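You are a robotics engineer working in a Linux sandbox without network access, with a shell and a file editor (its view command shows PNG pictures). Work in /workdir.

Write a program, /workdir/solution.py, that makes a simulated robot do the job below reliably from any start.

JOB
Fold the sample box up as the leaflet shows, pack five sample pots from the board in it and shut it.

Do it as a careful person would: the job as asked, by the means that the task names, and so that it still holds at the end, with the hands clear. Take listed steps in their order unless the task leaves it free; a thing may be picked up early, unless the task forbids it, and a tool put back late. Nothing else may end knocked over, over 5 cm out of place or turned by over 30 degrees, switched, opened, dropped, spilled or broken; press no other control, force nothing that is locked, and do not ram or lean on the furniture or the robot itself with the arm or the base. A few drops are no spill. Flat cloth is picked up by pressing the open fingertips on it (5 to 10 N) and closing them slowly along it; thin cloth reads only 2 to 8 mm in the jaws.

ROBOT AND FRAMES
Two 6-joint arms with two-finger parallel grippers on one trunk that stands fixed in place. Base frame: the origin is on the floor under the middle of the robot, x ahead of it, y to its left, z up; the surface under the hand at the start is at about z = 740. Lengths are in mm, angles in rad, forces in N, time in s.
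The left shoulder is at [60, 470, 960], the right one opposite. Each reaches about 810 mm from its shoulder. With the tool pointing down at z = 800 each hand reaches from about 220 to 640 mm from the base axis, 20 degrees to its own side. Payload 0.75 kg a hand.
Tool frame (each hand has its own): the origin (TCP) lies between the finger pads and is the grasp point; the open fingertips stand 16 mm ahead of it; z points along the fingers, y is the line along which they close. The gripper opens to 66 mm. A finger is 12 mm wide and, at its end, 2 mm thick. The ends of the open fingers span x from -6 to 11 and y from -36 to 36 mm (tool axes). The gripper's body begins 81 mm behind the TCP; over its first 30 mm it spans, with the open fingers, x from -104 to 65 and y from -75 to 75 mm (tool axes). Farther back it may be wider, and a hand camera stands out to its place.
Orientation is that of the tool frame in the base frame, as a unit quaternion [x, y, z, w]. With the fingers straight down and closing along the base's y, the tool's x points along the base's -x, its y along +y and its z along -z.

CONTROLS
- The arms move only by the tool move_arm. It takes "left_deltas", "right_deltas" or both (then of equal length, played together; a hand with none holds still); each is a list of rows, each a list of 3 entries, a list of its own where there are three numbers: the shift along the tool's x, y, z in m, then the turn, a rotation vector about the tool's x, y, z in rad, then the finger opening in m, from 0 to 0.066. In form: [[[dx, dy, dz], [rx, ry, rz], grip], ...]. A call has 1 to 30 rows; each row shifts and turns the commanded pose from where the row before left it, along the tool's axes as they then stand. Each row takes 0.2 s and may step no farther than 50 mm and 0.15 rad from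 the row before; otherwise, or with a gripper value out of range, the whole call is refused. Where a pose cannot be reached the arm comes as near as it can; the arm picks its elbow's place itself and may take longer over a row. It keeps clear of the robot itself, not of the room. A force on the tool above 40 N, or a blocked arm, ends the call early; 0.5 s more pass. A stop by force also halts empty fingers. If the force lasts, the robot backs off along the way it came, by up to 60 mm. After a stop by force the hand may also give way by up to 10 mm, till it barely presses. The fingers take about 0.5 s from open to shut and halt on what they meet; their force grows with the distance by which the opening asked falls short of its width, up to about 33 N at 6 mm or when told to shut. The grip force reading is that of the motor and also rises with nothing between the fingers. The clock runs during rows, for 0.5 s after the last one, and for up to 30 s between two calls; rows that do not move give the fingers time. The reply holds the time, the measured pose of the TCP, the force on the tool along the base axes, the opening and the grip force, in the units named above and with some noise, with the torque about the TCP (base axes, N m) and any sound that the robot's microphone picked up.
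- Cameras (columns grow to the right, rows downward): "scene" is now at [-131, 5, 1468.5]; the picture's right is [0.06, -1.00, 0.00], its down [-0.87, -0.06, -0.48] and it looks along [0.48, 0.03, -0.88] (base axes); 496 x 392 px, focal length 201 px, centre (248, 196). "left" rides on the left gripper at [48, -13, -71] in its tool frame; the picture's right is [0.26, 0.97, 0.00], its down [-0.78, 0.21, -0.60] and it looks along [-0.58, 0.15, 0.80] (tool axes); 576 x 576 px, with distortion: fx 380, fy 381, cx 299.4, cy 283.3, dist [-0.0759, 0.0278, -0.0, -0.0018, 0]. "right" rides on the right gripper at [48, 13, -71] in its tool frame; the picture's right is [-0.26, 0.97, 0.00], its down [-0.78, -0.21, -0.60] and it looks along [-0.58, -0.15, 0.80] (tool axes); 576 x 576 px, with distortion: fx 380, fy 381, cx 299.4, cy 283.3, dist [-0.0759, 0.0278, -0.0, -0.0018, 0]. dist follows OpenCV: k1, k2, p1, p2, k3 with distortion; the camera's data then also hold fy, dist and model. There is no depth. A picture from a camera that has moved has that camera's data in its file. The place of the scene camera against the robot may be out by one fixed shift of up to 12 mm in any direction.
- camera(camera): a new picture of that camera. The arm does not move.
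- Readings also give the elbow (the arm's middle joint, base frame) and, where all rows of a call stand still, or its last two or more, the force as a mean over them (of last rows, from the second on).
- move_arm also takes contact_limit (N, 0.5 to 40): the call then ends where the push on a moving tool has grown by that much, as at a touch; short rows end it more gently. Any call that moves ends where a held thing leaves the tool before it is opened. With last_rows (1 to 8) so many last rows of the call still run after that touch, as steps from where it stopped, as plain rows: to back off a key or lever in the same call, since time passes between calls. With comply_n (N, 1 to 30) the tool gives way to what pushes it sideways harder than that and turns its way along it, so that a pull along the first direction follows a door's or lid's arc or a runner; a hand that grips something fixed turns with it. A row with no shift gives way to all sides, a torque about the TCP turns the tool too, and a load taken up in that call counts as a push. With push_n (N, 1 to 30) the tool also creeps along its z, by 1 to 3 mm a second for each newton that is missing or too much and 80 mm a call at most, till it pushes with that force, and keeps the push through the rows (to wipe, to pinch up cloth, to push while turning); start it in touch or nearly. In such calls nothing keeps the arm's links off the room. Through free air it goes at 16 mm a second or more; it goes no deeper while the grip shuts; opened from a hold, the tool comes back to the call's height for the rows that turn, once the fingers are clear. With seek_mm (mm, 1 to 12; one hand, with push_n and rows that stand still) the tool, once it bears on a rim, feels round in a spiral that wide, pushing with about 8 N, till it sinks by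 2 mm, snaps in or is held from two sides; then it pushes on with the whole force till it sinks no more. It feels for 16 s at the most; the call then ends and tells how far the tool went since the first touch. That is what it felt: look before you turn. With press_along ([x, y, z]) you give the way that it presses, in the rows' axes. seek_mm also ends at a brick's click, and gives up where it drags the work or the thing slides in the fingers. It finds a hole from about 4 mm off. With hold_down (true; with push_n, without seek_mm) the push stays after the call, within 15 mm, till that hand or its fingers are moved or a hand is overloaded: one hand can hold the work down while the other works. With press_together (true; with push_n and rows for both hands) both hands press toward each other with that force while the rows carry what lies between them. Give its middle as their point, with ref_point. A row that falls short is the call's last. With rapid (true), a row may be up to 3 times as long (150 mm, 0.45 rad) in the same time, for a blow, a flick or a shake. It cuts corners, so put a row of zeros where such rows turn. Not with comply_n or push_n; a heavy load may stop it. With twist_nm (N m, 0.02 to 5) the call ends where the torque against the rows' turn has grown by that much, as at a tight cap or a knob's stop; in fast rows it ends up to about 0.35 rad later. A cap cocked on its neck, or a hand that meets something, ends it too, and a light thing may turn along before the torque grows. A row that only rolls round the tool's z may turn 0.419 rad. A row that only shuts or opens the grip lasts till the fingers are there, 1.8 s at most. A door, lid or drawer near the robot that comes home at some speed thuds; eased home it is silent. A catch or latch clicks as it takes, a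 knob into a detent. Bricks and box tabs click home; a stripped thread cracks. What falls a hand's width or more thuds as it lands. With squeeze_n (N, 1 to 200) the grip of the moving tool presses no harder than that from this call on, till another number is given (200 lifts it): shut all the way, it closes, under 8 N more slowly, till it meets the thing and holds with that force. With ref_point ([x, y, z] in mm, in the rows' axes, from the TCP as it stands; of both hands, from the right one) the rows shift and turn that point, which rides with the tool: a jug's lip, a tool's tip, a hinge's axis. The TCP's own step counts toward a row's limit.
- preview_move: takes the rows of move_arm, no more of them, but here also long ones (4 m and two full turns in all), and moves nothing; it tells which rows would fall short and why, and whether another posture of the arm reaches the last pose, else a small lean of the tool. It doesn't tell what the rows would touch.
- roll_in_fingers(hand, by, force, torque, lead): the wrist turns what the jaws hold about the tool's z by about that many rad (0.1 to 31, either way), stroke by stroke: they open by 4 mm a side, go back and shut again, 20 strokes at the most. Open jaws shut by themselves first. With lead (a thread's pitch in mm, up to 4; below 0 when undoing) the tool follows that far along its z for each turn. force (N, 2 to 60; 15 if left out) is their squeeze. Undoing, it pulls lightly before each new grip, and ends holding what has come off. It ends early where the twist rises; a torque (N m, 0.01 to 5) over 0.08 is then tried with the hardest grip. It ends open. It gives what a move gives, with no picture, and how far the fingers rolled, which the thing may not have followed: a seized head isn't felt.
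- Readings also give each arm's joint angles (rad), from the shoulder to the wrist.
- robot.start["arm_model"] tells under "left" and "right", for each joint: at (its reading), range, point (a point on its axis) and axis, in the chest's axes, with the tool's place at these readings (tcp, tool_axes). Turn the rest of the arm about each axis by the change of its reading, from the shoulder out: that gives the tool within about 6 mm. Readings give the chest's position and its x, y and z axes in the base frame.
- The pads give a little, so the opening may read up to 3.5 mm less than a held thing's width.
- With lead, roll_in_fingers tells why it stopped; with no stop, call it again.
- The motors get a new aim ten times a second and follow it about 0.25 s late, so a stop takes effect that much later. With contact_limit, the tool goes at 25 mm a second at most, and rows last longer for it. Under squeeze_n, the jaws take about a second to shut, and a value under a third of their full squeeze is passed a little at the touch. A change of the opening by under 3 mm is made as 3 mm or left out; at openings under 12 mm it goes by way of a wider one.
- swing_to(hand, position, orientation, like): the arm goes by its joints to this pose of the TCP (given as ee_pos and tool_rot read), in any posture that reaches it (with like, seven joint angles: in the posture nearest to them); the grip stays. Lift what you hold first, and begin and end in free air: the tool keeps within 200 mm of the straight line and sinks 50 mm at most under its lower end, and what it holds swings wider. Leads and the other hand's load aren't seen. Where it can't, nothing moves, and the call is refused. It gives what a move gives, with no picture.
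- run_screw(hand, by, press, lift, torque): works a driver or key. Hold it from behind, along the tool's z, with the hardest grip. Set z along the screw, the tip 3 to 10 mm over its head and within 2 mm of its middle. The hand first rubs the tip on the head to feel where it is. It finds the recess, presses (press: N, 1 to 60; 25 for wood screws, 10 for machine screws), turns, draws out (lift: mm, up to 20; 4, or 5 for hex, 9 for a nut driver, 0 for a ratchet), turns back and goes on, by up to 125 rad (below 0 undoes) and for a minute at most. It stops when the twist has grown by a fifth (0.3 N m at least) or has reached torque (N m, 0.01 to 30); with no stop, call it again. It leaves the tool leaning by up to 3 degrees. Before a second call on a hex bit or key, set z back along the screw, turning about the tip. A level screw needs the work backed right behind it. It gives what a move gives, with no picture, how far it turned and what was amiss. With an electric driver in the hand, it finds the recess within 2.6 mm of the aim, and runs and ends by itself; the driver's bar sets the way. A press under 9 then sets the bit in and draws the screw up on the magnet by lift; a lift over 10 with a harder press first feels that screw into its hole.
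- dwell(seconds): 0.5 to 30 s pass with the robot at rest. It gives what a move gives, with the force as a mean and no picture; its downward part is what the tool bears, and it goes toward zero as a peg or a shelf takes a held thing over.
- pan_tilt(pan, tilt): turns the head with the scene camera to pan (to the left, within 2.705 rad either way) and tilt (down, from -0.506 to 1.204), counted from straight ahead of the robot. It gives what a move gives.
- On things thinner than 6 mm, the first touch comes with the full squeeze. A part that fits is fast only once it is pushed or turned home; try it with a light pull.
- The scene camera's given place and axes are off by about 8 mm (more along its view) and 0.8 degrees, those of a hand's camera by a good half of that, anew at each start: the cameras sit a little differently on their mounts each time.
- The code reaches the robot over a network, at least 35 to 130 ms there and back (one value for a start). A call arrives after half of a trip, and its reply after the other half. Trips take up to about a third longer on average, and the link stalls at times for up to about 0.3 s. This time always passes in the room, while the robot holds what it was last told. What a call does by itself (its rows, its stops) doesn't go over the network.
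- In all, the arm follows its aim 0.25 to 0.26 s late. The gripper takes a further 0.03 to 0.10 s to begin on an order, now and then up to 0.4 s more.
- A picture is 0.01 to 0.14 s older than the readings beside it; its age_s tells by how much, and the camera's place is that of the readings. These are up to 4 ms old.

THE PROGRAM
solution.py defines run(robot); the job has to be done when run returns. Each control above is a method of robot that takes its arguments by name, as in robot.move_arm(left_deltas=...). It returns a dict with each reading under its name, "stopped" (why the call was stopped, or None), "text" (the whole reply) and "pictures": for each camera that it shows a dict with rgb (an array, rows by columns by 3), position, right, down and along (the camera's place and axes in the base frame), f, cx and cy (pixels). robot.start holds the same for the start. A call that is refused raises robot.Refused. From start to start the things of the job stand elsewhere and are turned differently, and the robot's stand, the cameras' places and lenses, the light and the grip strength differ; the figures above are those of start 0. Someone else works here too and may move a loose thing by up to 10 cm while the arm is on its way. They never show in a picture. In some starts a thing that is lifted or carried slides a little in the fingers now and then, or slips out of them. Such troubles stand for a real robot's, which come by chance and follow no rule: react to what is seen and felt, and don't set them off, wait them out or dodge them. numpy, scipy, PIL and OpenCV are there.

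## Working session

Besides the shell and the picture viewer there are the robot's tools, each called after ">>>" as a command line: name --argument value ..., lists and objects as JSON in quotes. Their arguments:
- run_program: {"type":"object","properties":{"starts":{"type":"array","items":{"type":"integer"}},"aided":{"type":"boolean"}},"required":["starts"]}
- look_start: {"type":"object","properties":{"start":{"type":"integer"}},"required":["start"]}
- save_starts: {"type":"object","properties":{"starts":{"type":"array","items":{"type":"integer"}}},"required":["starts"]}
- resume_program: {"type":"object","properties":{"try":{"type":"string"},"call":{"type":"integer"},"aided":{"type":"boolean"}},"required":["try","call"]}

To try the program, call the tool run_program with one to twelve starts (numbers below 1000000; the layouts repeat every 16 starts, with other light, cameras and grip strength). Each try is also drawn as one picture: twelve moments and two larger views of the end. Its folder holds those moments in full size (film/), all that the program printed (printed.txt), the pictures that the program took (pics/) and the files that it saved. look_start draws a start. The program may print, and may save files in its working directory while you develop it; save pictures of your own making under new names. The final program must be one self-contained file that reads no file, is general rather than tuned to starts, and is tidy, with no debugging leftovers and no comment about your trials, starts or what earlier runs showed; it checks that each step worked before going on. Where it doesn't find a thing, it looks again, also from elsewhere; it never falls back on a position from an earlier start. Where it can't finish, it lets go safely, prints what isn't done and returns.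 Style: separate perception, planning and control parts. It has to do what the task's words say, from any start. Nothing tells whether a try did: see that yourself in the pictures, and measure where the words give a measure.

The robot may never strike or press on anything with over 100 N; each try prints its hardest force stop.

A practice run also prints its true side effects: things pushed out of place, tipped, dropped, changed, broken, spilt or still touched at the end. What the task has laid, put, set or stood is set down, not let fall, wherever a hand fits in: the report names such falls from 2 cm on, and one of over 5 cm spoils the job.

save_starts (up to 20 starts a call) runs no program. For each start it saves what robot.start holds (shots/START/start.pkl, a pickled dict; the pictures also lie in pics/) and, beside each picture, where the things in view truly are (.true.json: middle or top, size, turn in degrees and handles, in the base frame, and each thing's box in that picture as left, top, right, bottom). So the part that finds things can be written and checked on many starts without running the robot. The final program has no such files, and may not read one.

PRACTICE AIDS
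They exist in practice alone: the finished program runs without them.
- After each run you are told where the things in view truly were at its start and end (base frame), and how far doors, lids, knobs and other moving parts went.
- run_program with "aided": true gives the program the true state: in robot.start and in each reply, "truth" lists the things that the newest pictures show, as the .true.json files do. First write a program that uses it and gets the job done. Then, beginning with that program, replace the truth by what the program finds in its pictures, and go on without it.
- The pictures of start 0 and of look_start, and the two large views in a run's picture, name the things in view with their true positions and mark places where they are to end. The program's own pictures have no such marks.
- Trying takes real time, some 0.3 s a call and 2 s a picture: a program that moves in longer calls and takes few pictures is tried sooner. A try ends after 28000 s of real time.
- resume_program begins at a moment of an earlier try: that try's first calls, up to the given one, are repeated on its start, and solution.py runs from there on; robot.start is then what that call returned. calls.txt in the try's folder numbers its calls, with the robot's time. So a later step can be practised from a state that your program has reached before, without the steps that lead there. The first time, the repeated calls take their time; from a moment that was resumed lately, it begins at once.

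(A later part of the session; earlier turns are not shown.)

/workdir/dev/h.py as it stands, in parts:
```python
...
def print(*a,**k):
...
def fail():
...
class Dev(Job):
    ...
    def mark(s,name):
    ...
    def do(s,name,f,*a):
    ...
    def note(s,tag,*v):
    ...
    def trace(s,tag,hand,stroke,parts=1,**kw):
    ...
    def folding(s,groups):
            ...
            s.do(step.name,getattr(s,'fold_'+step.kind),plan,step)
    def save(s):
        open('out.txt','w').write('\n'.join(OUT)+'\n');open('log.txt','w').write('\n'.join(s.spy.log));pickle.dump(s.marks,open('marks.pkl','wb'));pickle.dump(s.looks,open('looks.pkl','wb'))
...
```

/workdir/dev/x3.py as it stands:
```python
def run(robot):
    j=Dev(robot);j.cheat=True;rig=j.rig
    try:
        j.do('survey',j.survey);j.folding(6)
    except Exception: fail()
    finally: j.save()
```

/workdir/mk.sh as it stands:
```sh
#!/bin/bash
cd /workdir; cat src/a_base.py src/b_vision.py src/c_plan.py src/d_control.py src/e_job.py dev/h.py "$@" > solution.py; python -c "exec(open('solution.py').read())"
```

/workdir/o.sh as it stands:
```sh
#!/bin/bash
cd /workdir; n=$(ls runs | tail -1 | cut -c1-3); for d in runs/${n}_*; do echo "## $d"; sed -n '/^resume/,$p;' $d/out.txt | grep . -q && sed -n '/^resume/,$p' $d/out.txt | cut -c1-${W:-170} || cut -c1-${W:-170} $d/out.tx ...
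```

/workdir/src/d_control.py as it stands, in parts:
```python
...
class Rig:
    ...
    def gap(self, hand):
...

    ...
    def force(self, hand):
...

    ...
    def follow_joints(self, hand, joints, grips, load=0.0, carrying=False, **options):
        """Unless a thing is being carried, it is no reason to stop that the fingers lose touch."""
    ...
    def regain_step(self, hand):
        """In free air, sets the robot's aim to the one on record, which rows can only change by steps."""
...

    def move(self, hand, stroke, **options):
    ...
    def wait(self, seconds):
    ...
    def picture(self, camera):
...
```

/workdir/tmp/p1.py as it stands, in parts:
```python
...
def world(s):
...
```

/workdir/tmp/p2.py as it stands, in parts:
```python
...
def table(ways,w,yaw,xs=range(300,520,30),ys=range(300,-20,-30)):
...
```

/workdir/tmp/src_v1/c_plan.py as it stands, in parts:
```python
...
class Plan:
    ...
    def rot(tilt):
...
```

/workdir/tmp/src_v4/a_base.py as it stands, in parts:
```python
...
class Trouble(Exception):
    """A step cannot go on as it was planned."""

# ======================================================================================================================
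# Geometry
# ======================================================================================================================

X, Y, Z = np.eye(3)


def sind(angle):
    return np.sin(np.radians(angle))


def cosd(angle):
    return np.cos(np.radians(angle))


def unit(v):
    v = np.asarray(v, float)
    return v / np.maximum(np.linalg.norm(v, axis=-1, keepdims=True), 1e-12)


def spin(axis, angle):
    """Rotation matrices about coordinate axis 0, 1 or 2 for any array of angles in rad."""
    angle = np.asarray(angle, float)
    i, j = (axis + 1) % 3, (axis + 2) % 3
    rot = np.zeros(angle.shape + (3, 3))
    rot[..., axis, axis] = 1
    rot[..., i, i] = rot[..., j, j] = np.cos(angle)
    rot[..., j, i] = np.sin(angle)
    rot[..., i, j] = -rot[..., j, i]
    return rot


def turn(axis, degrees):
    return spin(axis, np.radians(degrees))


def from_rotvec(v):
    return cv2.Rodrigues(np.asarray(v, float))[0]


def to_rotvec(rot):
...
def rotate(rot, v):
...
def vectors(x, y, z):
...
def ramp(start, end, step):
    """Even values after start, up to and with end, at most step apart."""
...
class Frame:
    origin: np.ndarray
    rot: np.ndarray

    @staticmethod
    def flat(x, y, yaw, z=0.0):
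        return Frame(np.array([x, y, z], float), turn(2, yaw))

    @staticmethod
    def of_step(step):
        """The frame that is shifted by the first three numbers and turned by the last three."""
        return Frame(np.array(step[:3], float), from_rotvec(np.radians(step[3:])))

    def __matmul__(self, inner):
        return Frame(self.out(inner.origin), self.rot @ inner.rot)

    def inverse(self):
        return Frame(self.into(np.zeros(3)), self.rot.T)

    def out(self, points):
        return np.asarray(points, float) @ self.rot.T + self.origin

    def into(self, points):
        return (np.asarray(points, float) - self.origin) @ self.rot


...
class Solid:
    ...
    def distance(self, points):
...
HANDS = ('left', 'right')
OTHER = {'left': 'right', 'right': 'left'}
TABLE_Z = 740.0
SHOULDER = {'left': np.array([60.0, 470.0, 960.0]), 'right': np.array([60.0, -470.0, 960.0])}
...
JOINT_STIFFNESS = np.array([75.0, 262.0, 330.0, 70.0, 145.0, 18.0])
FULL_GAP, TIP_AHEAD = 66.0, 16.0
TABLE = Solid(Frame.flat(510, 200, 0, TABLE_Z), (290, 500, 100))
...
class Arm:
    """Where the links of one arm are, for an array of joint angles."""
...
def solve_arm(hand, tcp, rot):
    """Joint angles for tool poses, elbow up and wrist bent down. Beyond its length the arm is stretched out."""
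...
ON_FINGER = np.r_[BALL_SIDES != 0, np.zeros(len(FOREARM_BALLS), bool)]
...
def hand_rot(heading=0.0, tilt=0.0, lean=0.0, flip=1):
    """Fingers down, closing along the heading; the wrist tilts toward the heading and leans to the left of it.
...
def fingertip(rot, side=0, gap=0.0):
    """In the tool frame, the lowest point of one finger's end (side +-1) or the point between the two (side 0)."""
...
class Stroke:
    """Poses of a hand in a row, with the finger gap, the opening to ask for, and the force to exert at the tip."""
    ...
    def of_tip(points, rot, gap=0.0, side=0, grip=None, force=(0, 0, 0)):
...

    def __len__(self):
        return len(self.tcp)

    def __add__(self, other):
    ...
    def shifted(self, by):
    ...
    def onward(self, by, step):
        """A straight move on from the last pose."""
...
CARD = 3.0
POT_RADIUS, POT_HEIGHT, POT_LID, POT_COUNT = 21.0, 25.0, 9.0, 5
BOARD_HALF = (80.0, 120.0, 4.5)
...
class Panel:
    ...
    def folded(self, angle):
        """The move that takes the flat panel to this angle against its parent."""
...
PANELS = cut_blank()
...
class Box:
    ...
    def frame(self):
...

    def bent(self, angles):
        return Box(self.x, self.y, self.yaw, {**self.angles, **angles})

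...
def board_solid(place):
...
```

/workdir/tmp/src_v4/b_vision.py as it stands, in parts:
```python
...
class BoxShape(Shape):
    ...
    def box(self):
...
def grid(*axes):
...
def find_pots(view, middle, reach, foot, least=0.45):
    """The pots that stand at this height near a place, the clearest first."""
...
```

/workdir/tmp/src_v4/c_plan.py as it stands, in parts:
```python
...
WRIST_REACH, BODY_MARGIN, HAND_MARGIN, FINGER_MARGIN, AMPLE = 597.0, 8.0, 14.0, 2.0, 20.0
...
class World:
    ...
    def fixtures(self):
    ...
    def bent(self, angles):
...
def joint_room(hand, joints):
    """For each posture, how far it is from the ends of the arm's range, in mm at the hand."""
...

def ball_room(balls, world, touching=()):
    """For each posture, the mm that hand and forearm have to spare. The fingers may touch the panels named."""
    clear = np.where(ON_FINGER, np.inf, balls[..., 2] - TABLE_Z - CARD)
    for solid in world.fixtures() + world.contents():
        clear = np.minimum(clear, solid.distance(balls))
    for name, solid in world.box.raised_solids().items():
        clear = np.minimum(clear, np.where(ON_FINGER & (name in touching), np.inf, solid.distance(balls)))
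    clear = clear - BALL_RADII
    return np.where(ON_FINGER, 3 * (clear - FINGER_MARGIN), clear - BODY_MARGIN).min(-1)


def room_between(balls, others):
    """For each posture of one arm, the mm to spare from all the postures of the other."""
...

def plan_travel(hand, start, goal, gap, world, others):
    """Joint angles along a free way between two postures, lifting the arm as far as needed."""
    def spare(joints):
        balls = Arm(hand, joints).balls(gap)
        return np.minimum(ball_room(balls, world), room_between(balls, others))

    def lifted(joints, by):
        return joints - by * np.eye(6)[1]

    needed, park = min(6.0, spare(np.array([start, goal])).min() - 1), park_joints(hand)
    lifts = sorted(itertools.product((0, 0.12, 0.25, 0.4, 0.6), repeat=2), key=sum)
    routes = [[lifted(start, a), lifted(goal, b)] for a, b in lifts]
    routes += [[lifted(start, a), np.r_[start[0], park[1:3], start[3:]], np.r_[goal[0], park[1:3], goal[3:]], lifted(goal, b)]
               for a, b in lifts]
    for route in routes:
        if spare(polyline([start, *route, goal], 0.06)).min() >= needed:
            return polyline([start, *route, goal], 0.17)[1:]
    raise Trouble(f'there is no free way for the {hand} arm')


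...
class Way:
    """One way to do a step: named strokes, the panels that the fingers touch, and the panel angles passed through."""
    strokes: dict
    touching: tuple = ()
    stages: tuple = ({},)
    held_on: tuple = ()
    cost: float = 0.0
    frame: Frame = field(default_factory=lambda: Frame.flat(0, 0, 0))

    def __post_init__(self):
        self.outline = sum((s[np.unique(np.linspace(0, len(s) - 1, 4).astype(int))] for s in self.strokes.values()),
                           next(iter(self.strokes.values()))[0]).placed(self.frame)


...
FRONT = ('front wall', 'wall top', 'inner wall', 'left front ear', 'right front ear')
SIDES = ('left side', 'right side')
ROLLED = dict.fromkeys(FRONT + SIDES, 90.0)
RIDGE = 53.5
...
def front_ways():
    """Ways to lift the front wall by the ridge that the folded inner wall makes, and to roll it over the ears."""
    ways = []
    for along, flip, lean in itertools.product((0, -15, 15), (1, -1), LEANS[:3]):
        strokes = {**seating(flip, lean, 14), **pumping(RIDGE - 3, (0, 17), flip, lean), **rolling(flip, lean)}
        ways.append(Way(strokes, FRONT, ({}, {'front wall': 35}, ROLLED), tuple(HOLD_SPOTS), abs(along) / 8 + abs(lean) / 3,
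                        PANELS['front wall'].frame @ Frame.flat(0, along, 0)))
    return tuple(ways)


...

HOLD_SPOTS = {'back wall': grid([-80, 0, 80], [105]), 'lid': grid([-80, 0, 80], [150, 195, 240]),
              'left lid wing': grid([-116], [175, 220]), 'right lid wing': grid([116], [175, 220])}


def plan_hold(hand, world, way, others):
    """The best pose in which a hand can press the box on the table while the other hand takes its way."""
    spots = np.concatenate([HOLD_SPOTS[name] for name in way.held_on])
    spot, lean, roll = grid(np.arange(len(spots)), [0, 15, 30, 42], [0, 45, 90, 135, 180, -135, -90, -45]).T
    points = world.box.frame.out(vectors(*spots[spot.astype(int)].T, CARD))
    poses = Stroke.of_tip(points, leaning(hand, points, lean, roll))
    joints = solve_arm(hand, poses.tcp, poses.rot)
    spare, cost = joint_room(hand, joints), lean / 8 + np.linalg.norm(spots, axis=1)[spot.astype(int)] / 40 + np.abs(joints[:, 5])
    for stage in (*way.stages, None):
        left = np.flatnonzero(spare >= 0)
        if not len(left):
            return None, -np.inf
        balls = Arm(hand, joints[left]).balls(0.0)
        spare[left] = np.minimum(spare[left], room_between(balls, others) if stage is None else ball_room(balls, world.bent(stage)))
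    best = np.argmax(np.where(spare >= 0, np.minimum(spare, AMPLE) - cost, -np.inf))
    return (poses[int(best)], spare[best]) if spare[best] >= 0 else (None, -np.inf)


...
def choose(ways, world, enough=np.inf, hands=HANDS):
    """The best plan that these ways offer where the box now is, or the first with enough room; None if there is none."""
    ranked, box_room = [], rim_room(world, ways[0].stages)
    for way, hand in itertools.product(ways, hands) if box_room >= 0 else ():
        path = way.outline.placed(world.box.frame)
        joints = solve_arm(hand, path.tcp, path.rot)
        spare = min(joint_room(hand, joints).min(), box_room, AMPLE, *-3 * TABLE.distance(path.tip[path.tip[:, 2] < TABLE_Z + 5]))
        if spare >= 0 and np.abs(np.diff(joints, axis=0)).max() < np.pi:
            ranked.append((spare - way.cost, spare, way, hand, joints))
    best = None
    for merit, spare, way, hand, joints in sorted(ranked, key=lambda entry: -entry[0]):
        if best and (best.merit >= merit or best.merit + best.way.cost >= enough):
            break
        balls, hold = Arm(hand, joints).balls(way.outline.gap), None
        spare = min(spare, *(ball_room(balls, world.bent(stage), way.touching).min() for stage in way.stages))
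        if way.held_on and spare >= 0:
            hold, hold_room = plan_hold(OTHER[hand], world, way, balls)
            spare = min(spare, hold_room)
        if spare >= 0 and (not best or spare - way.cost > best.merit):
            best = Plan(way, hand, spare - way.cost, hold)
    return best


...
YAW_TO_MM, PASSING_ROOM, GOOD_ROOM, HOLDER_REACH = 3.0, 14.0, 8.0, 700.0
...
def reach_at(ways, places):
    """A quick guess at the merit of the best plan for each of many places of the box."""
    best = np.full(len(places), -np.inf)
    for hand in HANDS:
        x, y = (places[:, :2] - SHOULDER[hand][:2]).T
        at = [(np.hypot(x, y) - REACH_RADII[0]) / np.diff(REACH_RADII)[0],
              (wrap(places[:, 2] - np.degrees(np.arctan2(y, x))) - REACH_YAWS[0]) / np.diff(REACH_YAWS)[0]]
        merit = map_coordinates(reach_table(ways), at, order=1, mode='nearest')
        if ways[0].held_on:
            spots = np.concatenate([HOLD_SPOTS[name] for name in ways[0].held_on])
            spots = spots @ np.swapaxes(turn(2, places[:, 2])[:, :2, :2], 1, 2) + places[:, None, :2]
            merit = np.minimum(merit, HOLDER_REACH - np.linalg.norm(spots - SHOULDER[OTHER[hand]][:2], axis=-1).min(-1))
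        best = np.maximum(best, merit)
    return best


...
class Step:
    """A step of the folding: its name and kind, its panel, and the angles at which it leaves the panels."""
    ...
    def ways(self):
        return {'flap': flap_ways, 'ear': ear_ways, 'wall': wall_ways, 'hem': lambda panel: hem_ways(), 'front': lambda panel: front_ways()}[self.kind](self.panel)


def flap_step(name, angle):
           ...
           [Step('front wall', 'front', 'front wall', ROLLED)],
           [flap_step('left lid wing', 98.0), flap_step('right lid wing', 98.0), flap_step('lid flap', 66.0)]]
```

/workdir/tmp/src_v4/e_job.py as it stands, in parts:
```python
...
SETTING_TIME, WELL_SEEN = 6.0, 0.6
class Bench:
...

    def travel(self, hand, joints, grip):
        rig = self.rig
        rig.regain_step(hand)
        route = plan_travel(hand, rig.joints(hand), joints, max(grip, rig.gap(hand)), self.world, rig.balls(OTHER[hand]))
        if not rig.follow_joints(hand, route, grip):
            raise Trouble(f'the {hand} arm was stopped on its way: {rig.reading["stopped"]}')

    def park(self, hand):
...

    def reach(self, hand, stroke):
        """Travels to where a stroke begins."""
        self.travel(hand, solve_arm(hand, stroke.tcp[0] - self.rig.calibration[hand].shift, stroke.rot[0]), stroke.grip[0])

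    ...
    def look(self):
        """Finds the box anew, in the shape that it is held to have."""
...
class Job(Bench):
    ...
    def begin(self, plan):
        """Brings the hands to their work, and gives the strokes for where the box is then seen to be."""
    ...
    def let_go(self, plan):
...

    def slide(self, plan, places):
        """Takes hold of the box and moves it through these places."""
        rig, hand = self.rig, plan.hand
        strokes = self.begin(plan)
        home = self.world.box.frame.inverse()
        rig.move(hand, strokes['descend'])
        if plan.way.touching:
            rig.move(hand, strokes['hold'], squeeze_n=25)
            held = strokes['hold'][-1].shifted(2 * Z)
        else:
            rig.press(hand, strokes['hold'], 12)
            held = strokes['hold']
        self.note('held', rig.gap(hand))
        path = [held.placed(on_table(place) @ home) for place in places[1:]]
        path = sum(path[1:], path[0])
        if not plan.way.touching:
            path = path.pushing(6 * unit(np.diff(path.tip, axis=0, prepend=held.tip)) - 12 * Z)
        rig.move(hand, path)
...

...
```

```bash
cd /workdir && ./o.sh
```

```text
## runs/072_start7
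resume front wall 807.8 807.9
  plan right lid wing left 11 6.75
   fit 326 l 0 0.84 [-4.8  0.1  0.2] 
   seat -1.5 | 474,350,-165 RS:89 RFE:89 RBE:83 FW:89 WT:91 IW:88 LS:89 LFE:89 LBE:86
   rock 41.3 38.1 30.8 | 472,349,-165 RLW:40
   rock 37.8 36.8 27.4 | 473,348,-165 RLW:60
   shut 1.9 | 472,347,-165 RLW:58
   swung | 473,346,-165 RLW:128
   peak | 471,345,-165 RLW:168
   fit 358 l 54 0.75 [-5.   4.6  0.4] 
== right lid wing call 358 t 893 475,347,-164 RLW:100
   station [ 335.   486.6 -163.6] | 475,347,-164 
   fit 362 l 0 0.63 [-2.1  1.5  0.1] 
   held 1.9 | 473,346,-164 
   fit 369 l 54 0.77 [-5.5  2.7  1.3] 
== before lid flap call 369 t 920 337,483,-164 
  plan lid flap left 20 0.0
   fit 372 l 0 0.86 [-5.  -0.3  0.9] 
   seat -1.5 | 337,483,-164 
   rock 45.8 27.8 29.7 | 338,481,-164 
   rock 45.4 30.4 29.7 | 338,481,-164 LF:3
   rock 45.4 38.1 29.7 | 338,484,-164 LF:42
   rock 37.1 35.8 26.3 | 336,487,-164 LF:61
   shut 2.2 | 336,484,-164 LF:57
   swung | 338,481,-164 LF:116
   fit 407 l 54 0.71 [-5.9  5.4  0.4] RFE:-4 LF:-4 LFE:-5
== lid flap call 407 t 1018 335,479,-163 LF:67
  plan left lid wing left 18 0.0
   fit 410 l 0 0.73 [-4.   2.3  0.6] 
   seat -2.0 | 335,479,-163 
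   rock 50.6 30.4 30.8 | 337,480,-163 LLW:13
   rock 42.9 37.4 30.8 | 335,480,-164 LLW:53
   rock 35.2 33.6 27.4 | 333,481,-164 LLW:67
   shut 1.9 | 336,478,-163 LLW:59
   swung | 330,475,-162 LLW:128
   peak | 337,478,-163 LLW:169
   fit 445 l 54 0.69 [-5.8  3.4  0.2] RLW:-4 LF:-4 LFE:+7
== left lid wing call 445 t 1117 334,480,-163 LLW:100
```

```bash
cd /workdir && python - <<'E'
s=open('src/c_plan.py').read()
s=s.replace('''def ball_room(balls, world, touching=()):
    """For each posture, the mm that hand and forearm have to spare. The fingers may touch the panels named."""''','''def ball_room(balls, world, touching=(), leading=()):
    """For each posture, the mm that hand and forearm have to spare, but for panels that the fingers touch or lead along."""''')
s=s.replace('''        clear = np.minimum(clear, np.where(ON_FINGER & (name in touching), np.inf, solid.distance(balls)))
''','''        if name not in leading:
            clear = np.minimum(clear, np.where(ON_FINGER & (name in touching), np.inf, solid.distance(balls)))
''')
s=s.replace('''    frame: Frame = field(default_factory=lambda: Frame.flat(0, 0, 0))

    def __post_init__''','''    frame: Frame = field(default_factory=lambda: Frame.flat(0, 0, 0))
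    leading: tuple = ()

    def __post_init__''')
s=s.replace("ball_room(balls, world.bent(stage), way.touching).min()","ball_room(balls, world.bent(stage), way.touching, way.leading).min()")
s=s.replace("tuple(HOLD_SPOTS), abs(along)","LID[:-1], abs(along)")
s=s.replace('''ROLLED = dict''','''LID = ('back wall', 'lid', 'left lid wing', 'right lid wing', 'lid flap')
ROLLED = dict''')
s=s.replace('''HOLD_SPOTS = {'back wall': grid([-80, 0, 80], [105]), 'lid': grid([-80, 0, 80], [150, 195, 240]),
              'left lid wing': grid([-116], [175, 220]), 'right lid wing': grid([116], [175, 220])}
''','''def on_lid(wall, lid):
    """The frame that takes points of the flat lid to where they are at these angles of back wall and lid."""
    return PANELS['back wall'].folded(wall) @ PANELS['lid'].folded(lid)


@functools.cache
def back_ways():
    """Ways to raise the back wall by a wing of the lid, which swivels between the fingertips."""
    def holding(side, flip, angles, leans):
        rots = hand_rot(180, 0, leans, flip)
        pivots = np.array([on_lid(min(angle, 90), max(angle - 90, 0)).out([side * PANELS['lid'].outline[0, 0], 210, 30]) for angle in angles])
        return Stroke.of_tip(pivots + rotate(rots, fingertip(rots) - (4, 0, 8)), rots)

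    ways, angles = [], np.r_[0, ramp(0, 102, 4)]
    for side, flip, leans in itertools.product((1, -1), (1, -1), ((0, 40), (20, 46), (-20, 40))):
        rise = holding(side, flip, angles, np.interp(angles, angles[[0, -1]], leans))
        sink = rise[::-1][:int((angles > BACK_REST).sum())]
        opened = sink[[-1] * 3].opened(34)
        strokes = {'descend': rise[[0] * 4].opened(40).shifted(np.outer([-70, -45, -20, 0], rise.rot[0, :, 2])),
                   'hold': rise[[0] * 4], 'rise': rise[1:], 'sink': sink,
                   'leave': opened + opened.onward(-60 * opened.rot[0, :, 2], 20)}
        ways.append(Way(strokes, (), ({}, {'back wall': 45}, {'back wall': 90, 'lid': 12}), FRONT[:3], abs(leans[0]) / 10, leading=LID))
    return tuple(ways)


BACK_REST = 50.0
HOLD_SPOTS = {'back wall': grid([-80, 0, 80], [105], [CARD]), 'lid': grid([-80, 0, 80], [150, 195, 240], [CARD]),
              'left lid wing': grid([-116], [175, 220], [CARD]), 'right lid wing': grid([116], [175, 220], [CARD]),
              'wall top': grid([-80, -40, 0, 40, 80], [-70.5], [52.4])}


def hold_spots(way):
    return np.concatenate([spots for name, spots in HOLD_SPOTS.items() if name in way.held_on])
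''')
s=s.replace("spots = np.concatenate([HOLD_SPOTS[name] for name in way.held_on])","spots = hold_spots(way)")
s=s.replace("points = world.box.frame.out(vectors(*spots[spot.astype(int)].T, CARD))","points = world.box.frame.out(spots[spot.astype(int)])")
s=s.replace("ball_room(balls, world.bent(stage)))\n    best","ball_room(balls, world.bent(stage), way.held_on))\n    best")
s=s.replace('''            spots = np.concatenate([HOLD_SPOTS[name] for name in ways[0].held_on])
            spots = spots @''','''            spots = hold_spots(ways[0])[:, :2] @''')
s=s.replace("'front': lambda panel: front_ways()}","'front': lambda panel: front_ways(),\n                'back': lambda panel: back_ways()}")
s=s.replace("flap_step('lid flap', 66.0)]]","flap_step('lid flap', 66.0)],\n           [Step('back wall', 'back', 'back wall', {'back wall': BACK_REST, 'lid': 3.0})]]")
open('src/c_plan.py','w').write(s)
s=open('src/e_job.py').read()
s=s.replace('''    def slide(self, plan, places):''','''    def fold_back(self, plan, step):
        rig, hand = self.rig, plan.hand
        strokes = self.begin(plan)
        rig.move(hand, strokes['descend'] + strokes['hold'], squeeze_n=12)
        self.note('held', rig.gap(hand))
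        self.trace('rise', hand, strokes['rise'], 5)
        rig.wait(SETTING_TIME)
        self.note('risen', rig.gap(hand))
        rig.move(hand, strokes['sink'] + strokes['leave'])
        self.world = self.world.bent(step.result)
        self.let_go(plan)
        self.look()

    def slide(self, plan, places):''')
open('src/e_job.py','w').write(s)
E
sed -i 's/folding(6)/folding(7)/' dev/x3.py; ./mk.sh dev/x3.py; cat tmp/p1.py | head -60; cat tmp/plot.py; cat tmp/p3.py
```

```text
import sys,time,pickle,glob,os;sys.path.insert(0,".")
exec("".join(open(f).read() for f in sorted(glob.glob("src/*.py"))+["dev/h.py"]));LOUD=True
np.set_printoptions(precision=1,suppress=True,linewidth=220)
LAY={0:((409,206,-19),(406,-205,165),(708,427,-76)),1:((315,136,-98),(330,-199,145),(676,545,-96)),2:((295,114,-119),(416,-249,178),(566,495,-96)),3:((341,211,-88),(363,-107,33),(662,630,-77)),4:((350,170,-4),(315,-234,143),(640,505,-81)),5:((301,221,27),(315,-125,27),(699,527,-90)),6:((370,232,-65),(452,-57,191),(797,637,-88)),7:((404,277,-96),(434,-72,242),(731,660,-104)),8:((294,197,-63),(433,-136,-59),(639,567,-77)),9:((344,172,-68),(388,-141,200),(719,583,-94)),10:((326,103,-29),(395,-186,-57),(667,433,-78)),11:((327,128,-80),(329,-161,64),(562,531,-85)),12:((336,204,-102),(472,-112,147),(714,558,-84)),13:((304,292,-96),(328,-103,153),(552,618,-98)),14:((338,290,-123),(374,-125,-82),(632,615,-95)),15:((381,261,-51),(479,-145,147),(760,600,-85))}
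def world(s):
    b,bo,lf=LAY[s];F=on_table(bo)
    return World(Box(*b),np.array(bo,float),np.array(lf,float),[F.out([x,y,9]) for x,y in ((-40,-85),(-40,0),(-40,85),(40,43),(40,-43))])
if __name__=='__main__':
  t=time.time();flap_ways('left side');print(time.time()-t)
  for s in LAY:
    w=world(s);t=time.time();o=[]
    for n in ('left side','right side'):
        p=choose(flap_ways(n),w);o.append(p and (p.hand,round(p.merit),p.way.cost))
    print(s,o,round(time.time()-t,2))
from mont import mont
def plot(w,extra=(),label=''):
    im=np.full((400,600,3),255,np.uint8)
    px=lambda p:(int((800-p[1])/2.2),int((950-p[0])/2.2))
    cv2.rectangle(im,px((220,700)),px((800,-300)),(220,220,220),-1)
    for s in w.fixtures():
        c=s.frame.out(np.array([(-1,-1,0),(1,-1,0),(1,1,0),(-1,1,0)])*s.half);cv2.polylines(im,[np.array([px(p) for p in c])],True,(200,0,0),1)
    for b,col in [(w.box,(0,0,200))]+[(e,(0,150,0)) for e in extra]:
        for n,f in b.panel_frames().items():
            c=f.out(vectors(*PANELS[n].outline.T,0));cv2.polylines(im,[np.array([px(p) for p in c])],True,col,1)
    for h in HANDS: cv2.circle(im,px(SHOULDER[h]),4,(0,0,0),-1);cv2.circle(im,px(SHOULDER[h]),int(597/2.2),(150,150,150),1)
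    cv2.putText(im,str(label),(5,25),0,.8,(0,0,0),2);return im
exec(open('tmp/p1.py').read().split("if __name__")[0])
def simulate(s,verbose=True):
    w=world(s);todo=[list(g) for g in FOLDING];out=[];t0=time.time();moved=False
    while todo:
        plans=[(choose(st.ways,w,AMPLE-5),st) for st in todo[0]]
        ok=[(p,st) for p,st in plans if p and (p.merit>=GOOD_ROOM or moved)]
        if ok:
            p,st=max(ok,key=lambda e:e[0].merit);w=w.bent(st.result);todo[0].remove(st);moved=False
            out.append(f"{''.join(x[0] for x in st.name.split()).upper()}{p.hand[0]}{p.merit:.0f}")
            if not todo[0]: todo.pop(0)
            continue
        if moved: out.append('STUCK');break
        path=plan_station(w,todo);moved=True
        if path is None: out.append('NOSTATION '+todo[0][0].name);break
        legs=''
        while len(path)>1:
            p,part=plan_slide(w,path)
            if not p: legs+='X';break
            legs+=p.hand[0];w=w.at(part[-1]);path=path[len(part)-1:]
        out.append(f"->({w.box.x:.0f},{w.box.y:.0f},{wrap(w.box.yaw):.0f}){legs}")
    print(s,' '.join(out),f'{time.time()-t0:.0f}s',flush=True)
if __name__=='__main__':
    for s in eval(sys.argv[1]): simulate(s)
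```

```bash
cd /workdir && (python tmp/p3.py "range(16)" > tmp/p3.txt 2>&1 &) ; sleep 1; echo
```

```text
(no output)
```

>>> resume_program --try "072_start7" --call 445 --aided true

```text
start 7: the program ran to its end; ended at 1196 s after 31 calls; force stops 0; side effects: none; picture: runs/073_start7/film.png
truly, at the start (base frame, mm): sample box middle [404.0, 277.0, 741.0], turned -96.0 degrees; sample pot middle [378.0, 3.0, 761.0], turned -148.0 degrees; sample box inside top [405.0, 277.0, 743.0], turned -96.0 degrees; sample pot middle [453.0, -127.0, 761.0], turned -97.0 degrees; sample pot middle [453.0, -37.0, 761.0], turned -114.0 degrees; sample pot middle [528.0, -77.0, 761.0], turned -80.0 degrees; sample pot middle [378.0, -87.0, 761.0], turned -131.0 degrees; sample box front wall middle [305.0, 288.0, 741.0], turned to -0.0 degrees (shut 90.0, open 0.0); sample box wall top middle [278.0, 291.0, 741.0], turned to -0.0 degrees (shut 90.0, open 0.0); sample box right side middle [389.0, 151.0, 741.0], turned to 0.0 degrees (shut 90.0, open 0.0); sample box inner wall middle [251.0, 294.0, 741.0], turned to -0.0 degrees (shut 90.0, open 0.0); sample box right front ear middle [290.0, 163.0, 741.0], turned to -0.0 degrees (shut 90.0, open 0.0); sample box back wall middle [502.0, 266.0, 741.0], turned to -0.0 degrees (shut 90.0, open 0.0); sample box left side middle [418.0, 402.0, 741.0], turned to 0.0 degrees (shut 90.0, open 0.0); sample box left front ear middle [318.0, 413.0, 741.0], turned to -0.0 degrees (shut 90.0, open 0.0); sample box right back ear middle [487.0, 140.0, 741.0], turned to 0.0 degrees (shut 90.0, open 0.0)
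truly, at the end (base frame, mm): sample box middle [344.0, 231.0, 741.0], turned -27.0 degrees; sample pot middle [378.0, 3.0, 761.0], turned -148.0 degrees; sample box inside top [344.0, 233.0, 743.0], turned -27.0 degrees; sample pot middle [453.0, -127.0, 761.0], turned -97.0 degrees; sample pot middle [453.0, -37.0, 761.0], turned -114.0 degrees; sample pot middle [528.0, -77.0, 761.0], turned -80.0 degrees; sample pot middle [378.0, -87.0, 761.0], turned -131.0 degrees; sample box lid flap middle [437.0, 415.0, 888.0], turned to 62.7 degrees (shut 90.0, open 0.0); sample box lid middle [416.0, 375.0, 822.0], turned to 0.3 degrees (shut 90.0, open 0.0); sample box right lid wing middle [495.0, 323.0, 837.0], turned to 99.4 degrees (shut 90.0, open 0.0); sample box left lid wing middle [325.0, 409.0, 838.0], turned to 90.0 degrees (shut 90.0, open 0.0); sample box back wall middle [385.0, 314.0, 758.0], turned to 42.7 degrees (shut 90.0, open 0.0); sample box right back ear middle [443.0, 263.0, 766.0], turned to 85.8 degrees (shut 90.0, open 0.0); sample box left back ear middle [310.0, 329.0, 766.0], turned to 86.9 degrees (shut 90.0, open 0.0); sample box wall top middle [311.0, 168.0, 790.0], turned to 91.0 degrees (shut 90.0, open 0.0); sample box right side middle [434.0, 185.0, 766.0], turned to 89.4 degrees (shut 90.0, open 0.0)
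truly, parts that move: sample box front wall turns from 90 (shut) to 0 (open) degrees: -0 at the start, -0 to 89.4 on the way, 89.4 at the end; sample box wall top turns from 90 (shut) to 0 (open) degrees: -0 at the start, -0 to 91 on the way, 91 at the end; sample box right side turns from 90 (shut) to 0 (open) degrees: 0 at the start, 0 to 89.4 on the way, 89.4 at the end; sample box inner wall turns from 90 (shut) to 0 (open) degrees: -0 at the start, -0 to 88.3 on the way, 88.2 at the end; sample box right front ear turns from 90 (shut) to 0 (open) degrees: -0 at the start, -0 to 89.6 on the way, 89.6 at the end; sample box back wall turns from 90 (shut) to 0 (open) degrees: -0 at the start, -0.8 to 90.5 on the way, 42.7 at the end; sample box left side turns from 90 (shut) to 0 (open) degrees: 0 at the start, 0 to 89.8 on the way, 89.7 at the end; sample box left front ear turns from 90 (shut) to 0 (open) degrees: -0 at the start, -0 to -0 on the way, -0 at the end
```

```bash
cd /workdir && ./o.sh; cat tmp/p3.txt
```

```text
## runs/073_start7
resume left lid wing 1116.9 1117.0
   station [343.2 228.4 -27.8] | 334,480,-163 RS:89 RFE:89 RBE:83 FW:89 WT:91 IW:88 RLW:99 LF:67 LS:90 LFE:90 LBE:86 LLW:100
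   fit 448 l 0 0.76 [-5.9  1.6  0.7] 
   held 1.9 | 330,477,-163 
   fit 456 l 54 0.63 [-2.5  0.8  0.7] RFE:-3 LFE:-5 LLW:+4
== before back wall call 456 t 1142 344,230,-28 
  plan back wall left 12 0.0
   fit 459 l 0 0.56 [-4.5  1.3  0.6] LLW:+5
   held 2.2 | 344,231,-27 LLW:89
   rise [-97. 184.  73.] err [-0.9  0.4 -1.4] F [ 4.  3. -6.] 2.2 | 344,231,-27 BW:16 LID:5
   rise [-97. 151. 106.] err [-1.   2.5  0.2] F [ 3.  2. -5.] 2.2 | 344,231,-27 BW:34 LID:8
   rise [-97. 110. 126.] err [-0.4  3.   1. ] F [-1.  4. -0.] 2.2 | 344,231,-27 BW:54
   rise [-97.  64. 131.] err [-0.1  2.9  0.4] F [-2.  4.  1.] 2.2 | 344,231,-27 BW:77 LID:6
   rise [-97.  29. 120.] err [0.7 4.5 1.2] F [-2.  3.  2.] 2.2 | 344,231,-27 BW:90 LID:10 LF:63
   risen 2.2 | 343,231,-27 
   fit 476 l 54 0.71 [-2.   3.9  0.8] RFE:+3 LLW:-6
== back wall call 476 t 1196 344,231,-27 RBE:86 BW:43 LID:0
0 ->(355,500,-19)l RSl16 ->(430,425,36)l LSl19 RFEl20 RBEl20 LFEl20 LBEl17 ->(430,425,36) WTl5 LSUl20 RSUl20 ->(400,395,126)l FWl3 ->(520,35,31)l LLWl15 RLWl14 LFl12 ->(430,215,31)l BWl8 37s
1 ->(399,214,-98)l LSl20 RSl11 RFEl20 RBEl20 LBEl20 LFEl20 ->(519,184,-93)l WTl5 RSUl13 LSUl12 ->(474,154,-153)l FWl3 ->(609,94,62)l LLWl20 RLWl13 LFl10 ->(429,79,2)l BWl8 27s
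2 LSl20 ->(385,144,-114)l RSl14 LFEl20 LBEl20 RBEl13 ->(445,144,-124)l RFEl17 ->(445,144,-124) WTl5 RSUl17 ->(340,204,-164)ll LSUl14 ->(340,204,-164) FWl3 ->(325,399,-179)l LFl17 LLWl15 ->(340,174,-149)l RLWl7 ->(370,54,-109)l BWr8 37s
3 LSl16 RSl10 RBEl17 LBEl17 ->(536,241,-88)l RFEl20 LFEl20 ->(536,241,-88) WTl5 LSUl20 RSUl13 ->(461,286,-148)l FWl3 ->(611,256,87)l LLWl20 RLWl20 LFl16 ->(356,241,12)l BWl18 33s
4 ->(320,266,-4)l RSl16 ->(395,281,51)l LSl9 RFEl9 RBEl20 LFEl20 LBEl9 ->(395,281,16)l WTl5 RSUl20 LSUl16 ->(410,296,116)l FWl3 ->(615,61,64)lX RLWl17 LLWl16 ->(420,76,-1)l LFl20 BWl8 31s
5 RSl20 ->(421,416,27)l LSl13 RFEl20 RBEl20 LFEl20 LBEl17 ->(421,416,27) WTl5 LSUl20 RSUl20 ->(391,311,127)l FWl3 ->(616,101,57)l LLWl20 RLWl16 LFl10 ->(346,131,7)l BWl10 31s
6 ->(400,340,-65)l LSl18 RSl14 RFEl20 RBEl20 LBEl20 LFEl11 ->(400,340,-10)l WTl5 RSUl20 LSUl10 ->(505,340,130)l FWl3 LFl12 ->(505,355,115)l LLWl15 RLWl13 ->(340,250,5)l BWl20 21s
7 LSl20 RSl17 RFEl20 RBEl20 LFEl20 LBEl20 ->(539,292,-96)l WTl5 RSUl20 LSUl18 ->(464,337,-156)l FWl3 ->(329,487,-156)l LLWl14 LFl14 RLWl9 ->(344,262,-61)l BWl8 21s
8 ->(372,119,-63)l LSl7 ->(462,224,-128)l RSl20 RFEl20 LFEl20 RBEl20 LBEl10 ->(522,224,-143)l WTl5 RSUl18 ->(417,299,-168)l LSUl20 ->(462,314,-158)l FWl3 ->(507,224,42)l LFl16 RLWl15 LLWl13 ->(357,254,12)l BWl8 39s
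9 ->(404,172,-68)l LSl16 ->(449,202,-133)l RSl20 RFEl20 RBEl20 LFEl20 LBEl11 ->(479,172,-148)l WTl5 RSUl20 LSUl16 ->(479,172,-148) FWl3 ->(659,232,86)lX RLWl20 LFl16 LLWl12 ->(344,232,6)l BWl16 33s
10 ->(350,595,-29)l RSl3 ->(380,265,76)l LSl20 RFEl20 RBEl20 LFEl20 ->(350,280,-14)l LBEl19 ->(365,280,-9)l WTl5 RSUl20 ->(410,280,116)l LSUl20 ->(410,280,116) FWl3 ->(530,40,36)l LLWl17 LFl13 ->(410,235,26)l RLWl15 BWl8 52s
11 ->(381,128,-80)l LSl19 ->(396,188,-110)l RSl17 RBEl20 LFEl20 RFEl17 ->(411,173,-145)l LBEl18 ->(441,158,-145)l WTl5 LSUl20 RSUl20 ->(366,248,-170)l FWl3 ->(501,23,50)ll LFl10 ->(501,158,60)l RLWl17 LLWl10 ->(336,248,5)l BWl20 28s
12 LSl20 ->(471,324,-152)l RSl20 RFEl20 RBEl20 LFEl20 LBEl20 ->(456,324,-152)l WTl5 LSUl20 RSUl20 ->(456,339,-157)l FWl3 ->(606,99,53)l LLWl20 RLWl20 LFl10 ->(381,234,18)l BWl8 29s
13 ->(358,256,-96)l RSl20 ->(403,196,-76)l LSl11 RFEl20 RBEl20 LBEl20 LFEl12 ->(523,241,-81)l WTl5 RSUl13 ->(448,136,-106)l LSUl20 ->(448,136,-106) FWl3 ->(568,61,39)l LLWl20 LFl13 ->(328,136,-1)ll RLWl10 BWl14 20s
```

```bash
cd /workdir && python - <<'E'
s=open('src/a_base.py').read()
s=s.replace('''    def __len__(self):
        return len(self.tcp)
''','''    @staticmethod
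    def of_pads(points, rot, gap=0.0):
        """Poses with the middle of the finger pads at these points."""
        return Stroke.of_tip(points + rotate(rot, fingertip(rot) - PADS), rot, gap)

    def __len__(self):
        return len(self.tcp)
''')
s=s.replace("FULL_GAP, TIP_AHEAD = 66.0, 16.0","FULL_GAP, TIP_AHEAD, PADS = 66.0, 16.0, np.array([4.0, 0.0, 8.0])")
open('src/a_base.py','w').write(s)
s=open('src/c_plan.py').read()
s=s.replace('''        rots = hand_rot(180, 0, leans, flip)
        pivots = np.array([on_lid(min(angle, 90), max(angle - 90, 0)).out([side * PANELS['lid'].outline[0, 0], 210, 30]) for angle in angles])
        return Stroke.of_tip(pivots + rotate(rots, fingertip(rots) - (4, 0, 8)), rots)
''','''        pivots = [on_lid(min(angle, 90), max(angle - 90, 0)).out([side * PANELS['lid'].outline[0, 0], 210, 30]) for angle in angles]
        return Stroke.of_pads(np.array(pivots), hand_rot(180, 0, leans, flip))
''')
s=s.replace('''def plan_travel(hand, start, goal, gap, world, others):
    """Joint angles along a free way between two postures, lifting the arm as far as needed."""
    def spare(joints):
        balls = Arm(hand, joints).balls(gap)
        return np.minimum(ball_room(balls, world), room_between(balls, others))
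''','''def plan_travel(hand, start, goal, gap, world, others, laden=False):
    """Joint angles along a free way between two postures, lifting the arm as far as needed."""
    def spare(joints):
        arm = Arm(hand, joints)
        balls = arm.balls(gap)
        rooms = [ball_room(balls, world), room_between(balls, others)]
        if laden:
            solids = [TABLE, *world.fixtures(), *world.box.solids().values()]
            rooms += [solid.distance(arm.tcp + arm.rot @ PADS) - 1.5 * POT_RADIUS for solid in solids]
        return np.min(rooms, axis=0)
''')
s=s.replace('''    def bent(self, angles):
        return replace(self, box''','''    def foot(self, x, y):
        """The point on which a pot would stand here: in the box, on the board or on the table."""
        point = np.array([x, y, TABLE_Z])
        return point + Z * (CARD if self.in_box(point) else 2 * BOARD_HALF[2] * (board_solid(self.board).distance(point + Z) < 0))

    def in_box(self, point):
        return bool((np.abs(self.box.frame.into(point)[:2]) < PANELS['base'].outline.max(0)).all())

    def without(self, pot):
        return replace(self, pots=[other for other in self.pots if np.linalg.norm(other - pot) > POT_RADIUS])

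    def bent(self, angles):
        return replace(self, box''')
s+='''

# ======================================================================================================================
# Planning: the pots
# ======================================================================================================================

POT_SPOTS = np.array([(-52, 27), (52, 27), (0, 0), (-52, -27), (52, -27)], float)
GRIP_HEADINGS, GRIP_LEANS = np.arange(-180, 180, 15.0), np.array([0.0, -12, 12, -24, 24, -34, 34])
GRIP_HEIGHT, HOVER, RELEASE_GAP = 18.0, 80.0, 49.0


@dataclass
class Carry:
    """A hand, the feet of a pot before and after it is carried, and the poses of the hand as seen from each."""
    hand: str
    start: np.ndarray
    goal: np.ndarray
    pick: Stroke
    place: Stroke
    merit: float


def pot_grips(gap):
    headings, leans = grid(GRIP_HEADINGS, GRIP_LEANS).T
    return Stroke.of_pads(GRIP_HEIGHT * Z, hand_rot(headings, 0, leans), gap)


def rate_grips(hand, foot, gap, world):
    """The merit of each grip on a pot that stands here, by heading and lean."""
    grips = pot_grips(gap).shifted(foot)
    joints = solve_arm(hand, grips.tcp + np.linspace(0, HOVER, 3)[:, None, None] * Z, grips.rot)
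    spare = np.where(np.ptp(joints, axis=0).max(-1) < 1, joint_room(hand, joints).min(0), -1)
    reached = spare >= 0
    if reached.any():
        spare[reached] = np.minimum(spare[reached], ball_room(Arm(hand, joints[:, reached]).balls(gap), world).min(0))
    merit = np.where(spare >= 0, np.minimum(spare, AMPLE) - np.abs(joints[0, :, 5]), -np.inf)
    return merit.reshape(len(GRIP_HEADINGS), -1) - np.abs(GRIP_LEANS) / 4


def plan_carry(hand, world, start, goal):
    """The pot keeps upright if the hand leans alike at both ends."""
    world = world.without(start)
    picks, places = rate_grips(hand, start, FULL_GAP, world), rate_grips(hand, goal, RELEASE_GAP, world)
    merits = np.minimum(picks.max(0), places.max(0))
    lean = int(np.argmax(merits))
    pick, place = (int(np.argmax(rated[:, lean])) * len(GRIP_LEANS) + lean for rated in (picks, places))
    return Carry(hand, start, goal, pot_grips(FULL_GAP)[pick], pot_grips(RELEASE_GAP)[place], merits[lean])


def plan_packing(world):
    """The next carry: of a pot into the box, or else to a free place where the arm nearer to the box can take it over."""
    def distance(hand, point):
        return np.linalg.norm(point[:2] - SHOULDER[hand][:2])

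    free = [world.box.frame.out([*spot, CARD]) for spot in POT_SPOTS
            if all(np.linalg.norm(spot - taken) > 2 * POT_RADIUS + 3 for taken in world.packed)]
    near, far = sorted(HANDS, key=lambda hand: distance(hand, world.box.frame.origin))
    pots, fallback = sorted(world.pots, key=lambda pot: distance(near, pot)), []
    for hand, pot in itertools.product((near, far), pots):
        for goal in sorted(free, key=lambda goal: -distance(OTHER[hand], goal)):
            fallback.append(plan_carry(hand, world, pot, goal))
            if fallback[-1].merit >= GOOD_ROOM:
                return fallback[-1]
    solids = [*world.fixtures()[2:], *world.box.solids().values()]
    stops = [world.foot(x, y) for x, y in grid(np.arange(270, 600, 25.0), np.arange(-200, 250, 25.0))]
    stops = [stop for stop in stops if min(solid.distance(stop + 10 * Z) for solid in solids) > 2.6 * POT_RADIUS
             and np.ptp([world.foot(*stop[:2] + 1.3 * POT_RADIUS * way)[2] for way in grid((-1, 1), (-1, 1))]) == 0]
    for stop in sorted(stops, key=lambda stop: max(distance(hand, stop) for hand in HANDS))[:12] if pots else ():
        onward = max((plan_carry(near, world, stop, goal).merit for goal in free), default=-np.inf)
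        relay = plan_carry(far, world, pots[0], stop)
        fallback.append(replace(relay, merit=min(relay.merit, onward)))
        if fallback[-1].merit >= GOOD_ROOM:
            break
    best = max(fallback, key=lambda carry: carry.merit, default=None)
    return best if best and np.isfinite(best.merit) else None
'''
open('src/c_plan.py','w').write(s)
s=open('src/e_job.py').read()
s=s.replace('''    def travel(self, hand, joints, grip):
        rig = self.rig
        rig.regain_step(hand)
        route = plan_travel(hand, rig.joints(hand), joints, max(grip, rig.gap(hand)), self.world, rig.balls(OTHER[hand]))
        if not rig.follow_joints(hand, route, grip):''','''    def travel(self, hand, joints, grip, laden=False):
        rig = self.rig
        rig.regain_step(hand)
        route = plan_travel(hand, rig.joints(hand), joints, max(grip, rig.gap(hand)), self.world, rig.balls(OTHER[hand]), laden)
        if not rig.follow_joints(hand, route, grip, carrying=laden):''')
s=s.replace('''    def reach(self, hand, stroke):
        """Travels to where a stroke begins."""
        self.travel(hand, solve_arm(hand, stroke.tcp[0] - self.rig.calibration[hand].shift, stroke.rot[0]), stroke.grip[0])''','''    def reach(self, hand, stroke, laden=False):
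        """Travels to where a stroke begins."""
        self.travel(hand, solve_arm(hand, stroke.tcp[0] - self.rig.calibration[hand].shift, stroke.rot[0]), stroke.grip[0], laden)''')
s=s.replace('''    def slide(self, plan, places):''','''    def spot_pot(self, view, foot):
        """Where the pot truly stands that is expected at this foot."""
        seen = find_pots(view, foot[:2], (24, 24), foot[2] - TABLE_Z)
        if not seen:
            raise Trouble('a pot is not where it was')
        return seen[0]

    def carry(self, plan):
        rig, hand = self.rig, plan.hand
        self.park(OTHER[hand])
        self.reach(hand, plan.pick.shifted(plan.start + HOVER * Z))
        start = self.spot_pot(rig.picture(hand), plan.start)
        self.note('pot', start - plan.start)
        self.world = self.world.without(plan.start)
        pick = plan.pick.shifted(start)
        rig.move(hand, pick.shifted(HOVER * Z).onward(-HOVER * Z, 20))
        held = replace(pick.opened(2 * POT_RADIUS), grip=np.zeros(1))
        rig.move(hand, held[[0] * 5], squeeze_n=15)
        self.note('gripped', rig.gap(hand))
        rig.move(hand, held.onward(HOVER * Z, 16), carrying=True)
        self.note('lifted', rig.gap(hand), rig.force(hand))
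        place = replace(plan.place, grip=np.zeros(1)).shifted(plan.goal)
        self.reach(hand, place.shifted(HOVER * Z), laden=True)
        rig.move(hand, place.shifted(HOVER * Z).onward((8 - HOVER) * Z, 18) + place.shifted(8 * Z).onward(-10 * Z, 3.5), carrying=True)
        self.note('placed', rig.gap(hand), rig.force(hand))
        opened = plan.place.shifted(plan.goal)
        rig.move(hand, opened[[0] * 3] + opened.onward(HOVER * Z, 20))
        foot = self.spot_pot(rig.picture(hand), plan.goal)
        self.note('stands', foot - plan.goal)
        if self.world.in_box(foot):
            self.world.packed.append(self.world.box.frame.into(foot)[:2])
        else:
            self.world.pots.append(foot)

    def slide(self, plan, places):''')
open('src/e_job.py','w').write(s)
s=open('dev/h.py').read()
s=s.replace("    def save(s):","""    def packing(s):
        while len(s.world.packed)<5:
            t=time.time();plan=plan_packing(s.world)
            print('  carry',plan.hand,plan.start.round(),plan.goal.round(),round(plan.merit),'lean',np.degrees(np.arccos(-plan.pick.rot[0,2,2])).round(),f'{time.time()-t:.1f}s')
            s.carry(plan);s.mark(f'pot {len(s.marks)}')
            if 'pots' in s.spy.truth: print('     ',[s.spy.box().frame.into(t['centre']).round().tolist() for t in s.spy.truth['pots']])
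    def save(s):""")
open('dev/h.py','w').write(s)
E
cat > dev/x3.py <<'E'
def run(robot):
    j=Dev(robot);j.cheat=True;rig=j.rig
    try:
        j.do('survey',j.survey);j.folding(7);j.packing()
    except Exception: fail()
    finally: j.save()
E
./mk.sh dev/x3.py; cat > tmp/w3.py <<'E'
exec(open('tmp/w1.py').read())
w=mark('073_start7','back wall')['world']
while len(w.packed)<5:
    t=time.time();p=plan_packing(w);print(p.hand,p.start.round(),p.goal.round(),round(p.merit),np.degrees(np.arccos(-p.pick.rot[0,2,2])).round(),round(time.time()-t,1))
    w=w.without(p.start)
    if w.in_box(p.goal): w.packed.append(w.box.frame.into(p.goal)[:2])
    else: w.pots.append(p.goal)
E
python tmp/w3.py; tail -2 tmp/p3.txt
```

```text
left [377.   8. 749.] [307. 282. 743.] 16 12.0 0.1
left [453. -31. 749.] [401. 236. 743.] 12 24.0 0.1
left [380. -84. 749.] [342. 235. 743.] 12 24.0 0.1
right [ 454. -122.  749.] [270.   0. 740.] 16 0.0 0.8
left [270.   0. 740.] [283. 234. 743.] 16 12.0 0.1
right [527. -70. 749.] [270.   0. 740.] 14 12.0 0.4
left [270.   0. 740.] [377. 188. 743.] 15 12.0 0.1
14 LSl17 ->(428,230,102)l RSl20 RBEl20 LFEl20 LBEl20 RFEl20 ->(428,230,102) WTl5 LSUl20 RSUl20 ->(413,275,152)l FWl3 ->(563,50,37)l LLWl20 LFl16 ->(383,95,12)l RLWl15 ->(383,230,12)l BWl16 30s
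15 LSl9 ->(456,291,-151)l RSl20 RFEl20 RBEl20 LFEl20 LBEl20 ->(456,306,-156)l WTl5 LSUl20 RSUl20 ->(456,336,-156)l FWl3 ->(501,561,144)l LFl20 LLWl15 ->(396,246,24)l RLWl15 BWl8 37s
```

>>> resume_program --try "073_start7" --call 476 --aided true

```text
start 7: the program ran to its end; ended at 1386 s after 87 calls; force stops 0; side effects: none; picture: runs/074_start7/film.png
truly, at the start (base frame, mm): sample box middle [404.0, 277.0, 741.0], turned -96.0 degrees; sample pot middle [378.0, 3.0, 761.0], turned -148.0 degrees; sample box inside top [405.0, 277.0, 743.0], turned -96.0 degrees; sample pot middle [453.0, -127.0, 761.0], turned -97.0 degrees; sample pot middle [453.0, -37.0, 761.0], turned -114.0 degrees; sample pot middle [528.0, -77.0, 761.0], turned -80.0 degrees; sample pot middle [378.0, -87.0, 761.0], turned -131.0 degrees; sample box front wall middle [305.0, 288.0, 741.0], turned to -0.0 degrees (shut 90.0, open 0.0); sample box wall top middle [278.0, 291.0, 741.0], turned to -0.0 degrees (shut 90.0, open 0.0); sample box right side middle [389.0, 151.0, 741.0], turned to 0.0 degrees (shut 90.0, open 0.0); sample box inner wall middle [251.0, 294.0, 741.0], turned to -0.0 degrees (shut 90.0, open 0.0); sample box right front ear middle [290.0, 163.0, 741.0], turned to -0.0 degrees (shut 90.0, open 0.0); sample box back wall middle [502.0, 266.0, 741.0], turned to -0.0 degrees (shut 90.0, open 0.0); sample box left side middle [418.0, 402.0, 741.0], turned to 0.0 degrees (shut 90.0, open 0.0); sample box left front ear middle [318.0, 413.0, 741.0], turned to -0.0 degrees (shut 90.0, open 0.0); sample box right back ear middle [487.0, 140.0, 741.0], turned to 0.0 degrees (shut 90.0, open 0.0)
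truly, at the end (base frame, mm): sample box middle [344.0, 231.0, 741.0], turned -27.0 degrees; sample pot middle [309.0, 277.0, 755.0], turned 123.0 degrees; sample box inside top [344.0, 233.0, 743.0], turned -27.0 degrees; sample pot middle [401.0, 234.0, 755.0], turned -54.0 degrees; sample pot middle [337.0, 234.0, 755.0], turned 64.0 degrees; sample pot middle [286.0, 234.0, 755.0], turned -112.0 degrees; sample pot middle [375.0, 189.0, 755.0], turned -124.0 degrees; sample box wall top middle [311.0, 168.0, 790.0], turned to 91.0 degrees (shut 90.0, open 0.0); sample box right front ear middle [376.0, 135.0, 766.0], turned to 89.6 degrees (shut 90.0, open 0.0); sample box right side middle [434.0, 185.0, 766.0], turned to 89.4 degrees (shut 90.0, open 0.0); sample box inner wall middle [313.0, 171.0, 766.0], turned to 88.2 degrees (shut 90.0, open 0.0); sample box front wall middle [310.0, 165.0, 766.0], turned to 89.4 degrees (shut 90.0, open 0.0); sample box right back ear middle [443.0, 263.0, 766.0], turned to 85.8 degrees (shut 90.0, open 0.0); sample box back wall middle [385.0, 314.0, 758.0], turned to 42.7 degrees (shut 90.0, open 0.0); sample box left side middle [253.0, 277.0, 766.0], turned to 89.7 degrees (shut 90.0, open 0.0); sample box left back ear middle [310.0, 329.0, 766.0], turned to 86.9 degrees (shut 90.0, open 0.0)
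truly, parts that move: sample box front wall turns from 90 (shut) to 0 (open) degrees: -0 at the start, -0 to 90.6 on the way, 89.4 at the end; sample box wall top turns from 90 (shut) to 0 (open) degrees: -0 at the start, -0 to 91 on the way, 91 at the end; sample box right side turns from 90 (shut) to 0 (open) degrees: 0 at the start, 0 to 89.4 on the way, 89.4 at the end; sample box inner wall turns from 90 (shut) to 0 (open) degrees: -0 at the start, -0 to 88.3 on the way, 88.2 at the end; sample box right front ear turns from 90 (shut) to 0 (open) degrees: -0 at the start, -0 to 89.6 on the way, 89.6 at the end; sample box back wall turns from 90 (shut) to 0 (open) degrees: -0 at the start, -0.8 to 42.7 on the way, 42.7 at the end; sample box left side turns from 90 (shut) to 0 (open) degrees: 0 at the start, 0 to 89.7 on the way, 89.7 at the end; sample box left front ear turns from 90 (shut) to 0 (open) degrees: -0 at the start, -0 to 89.6 on the way, 89.6 at the end
```

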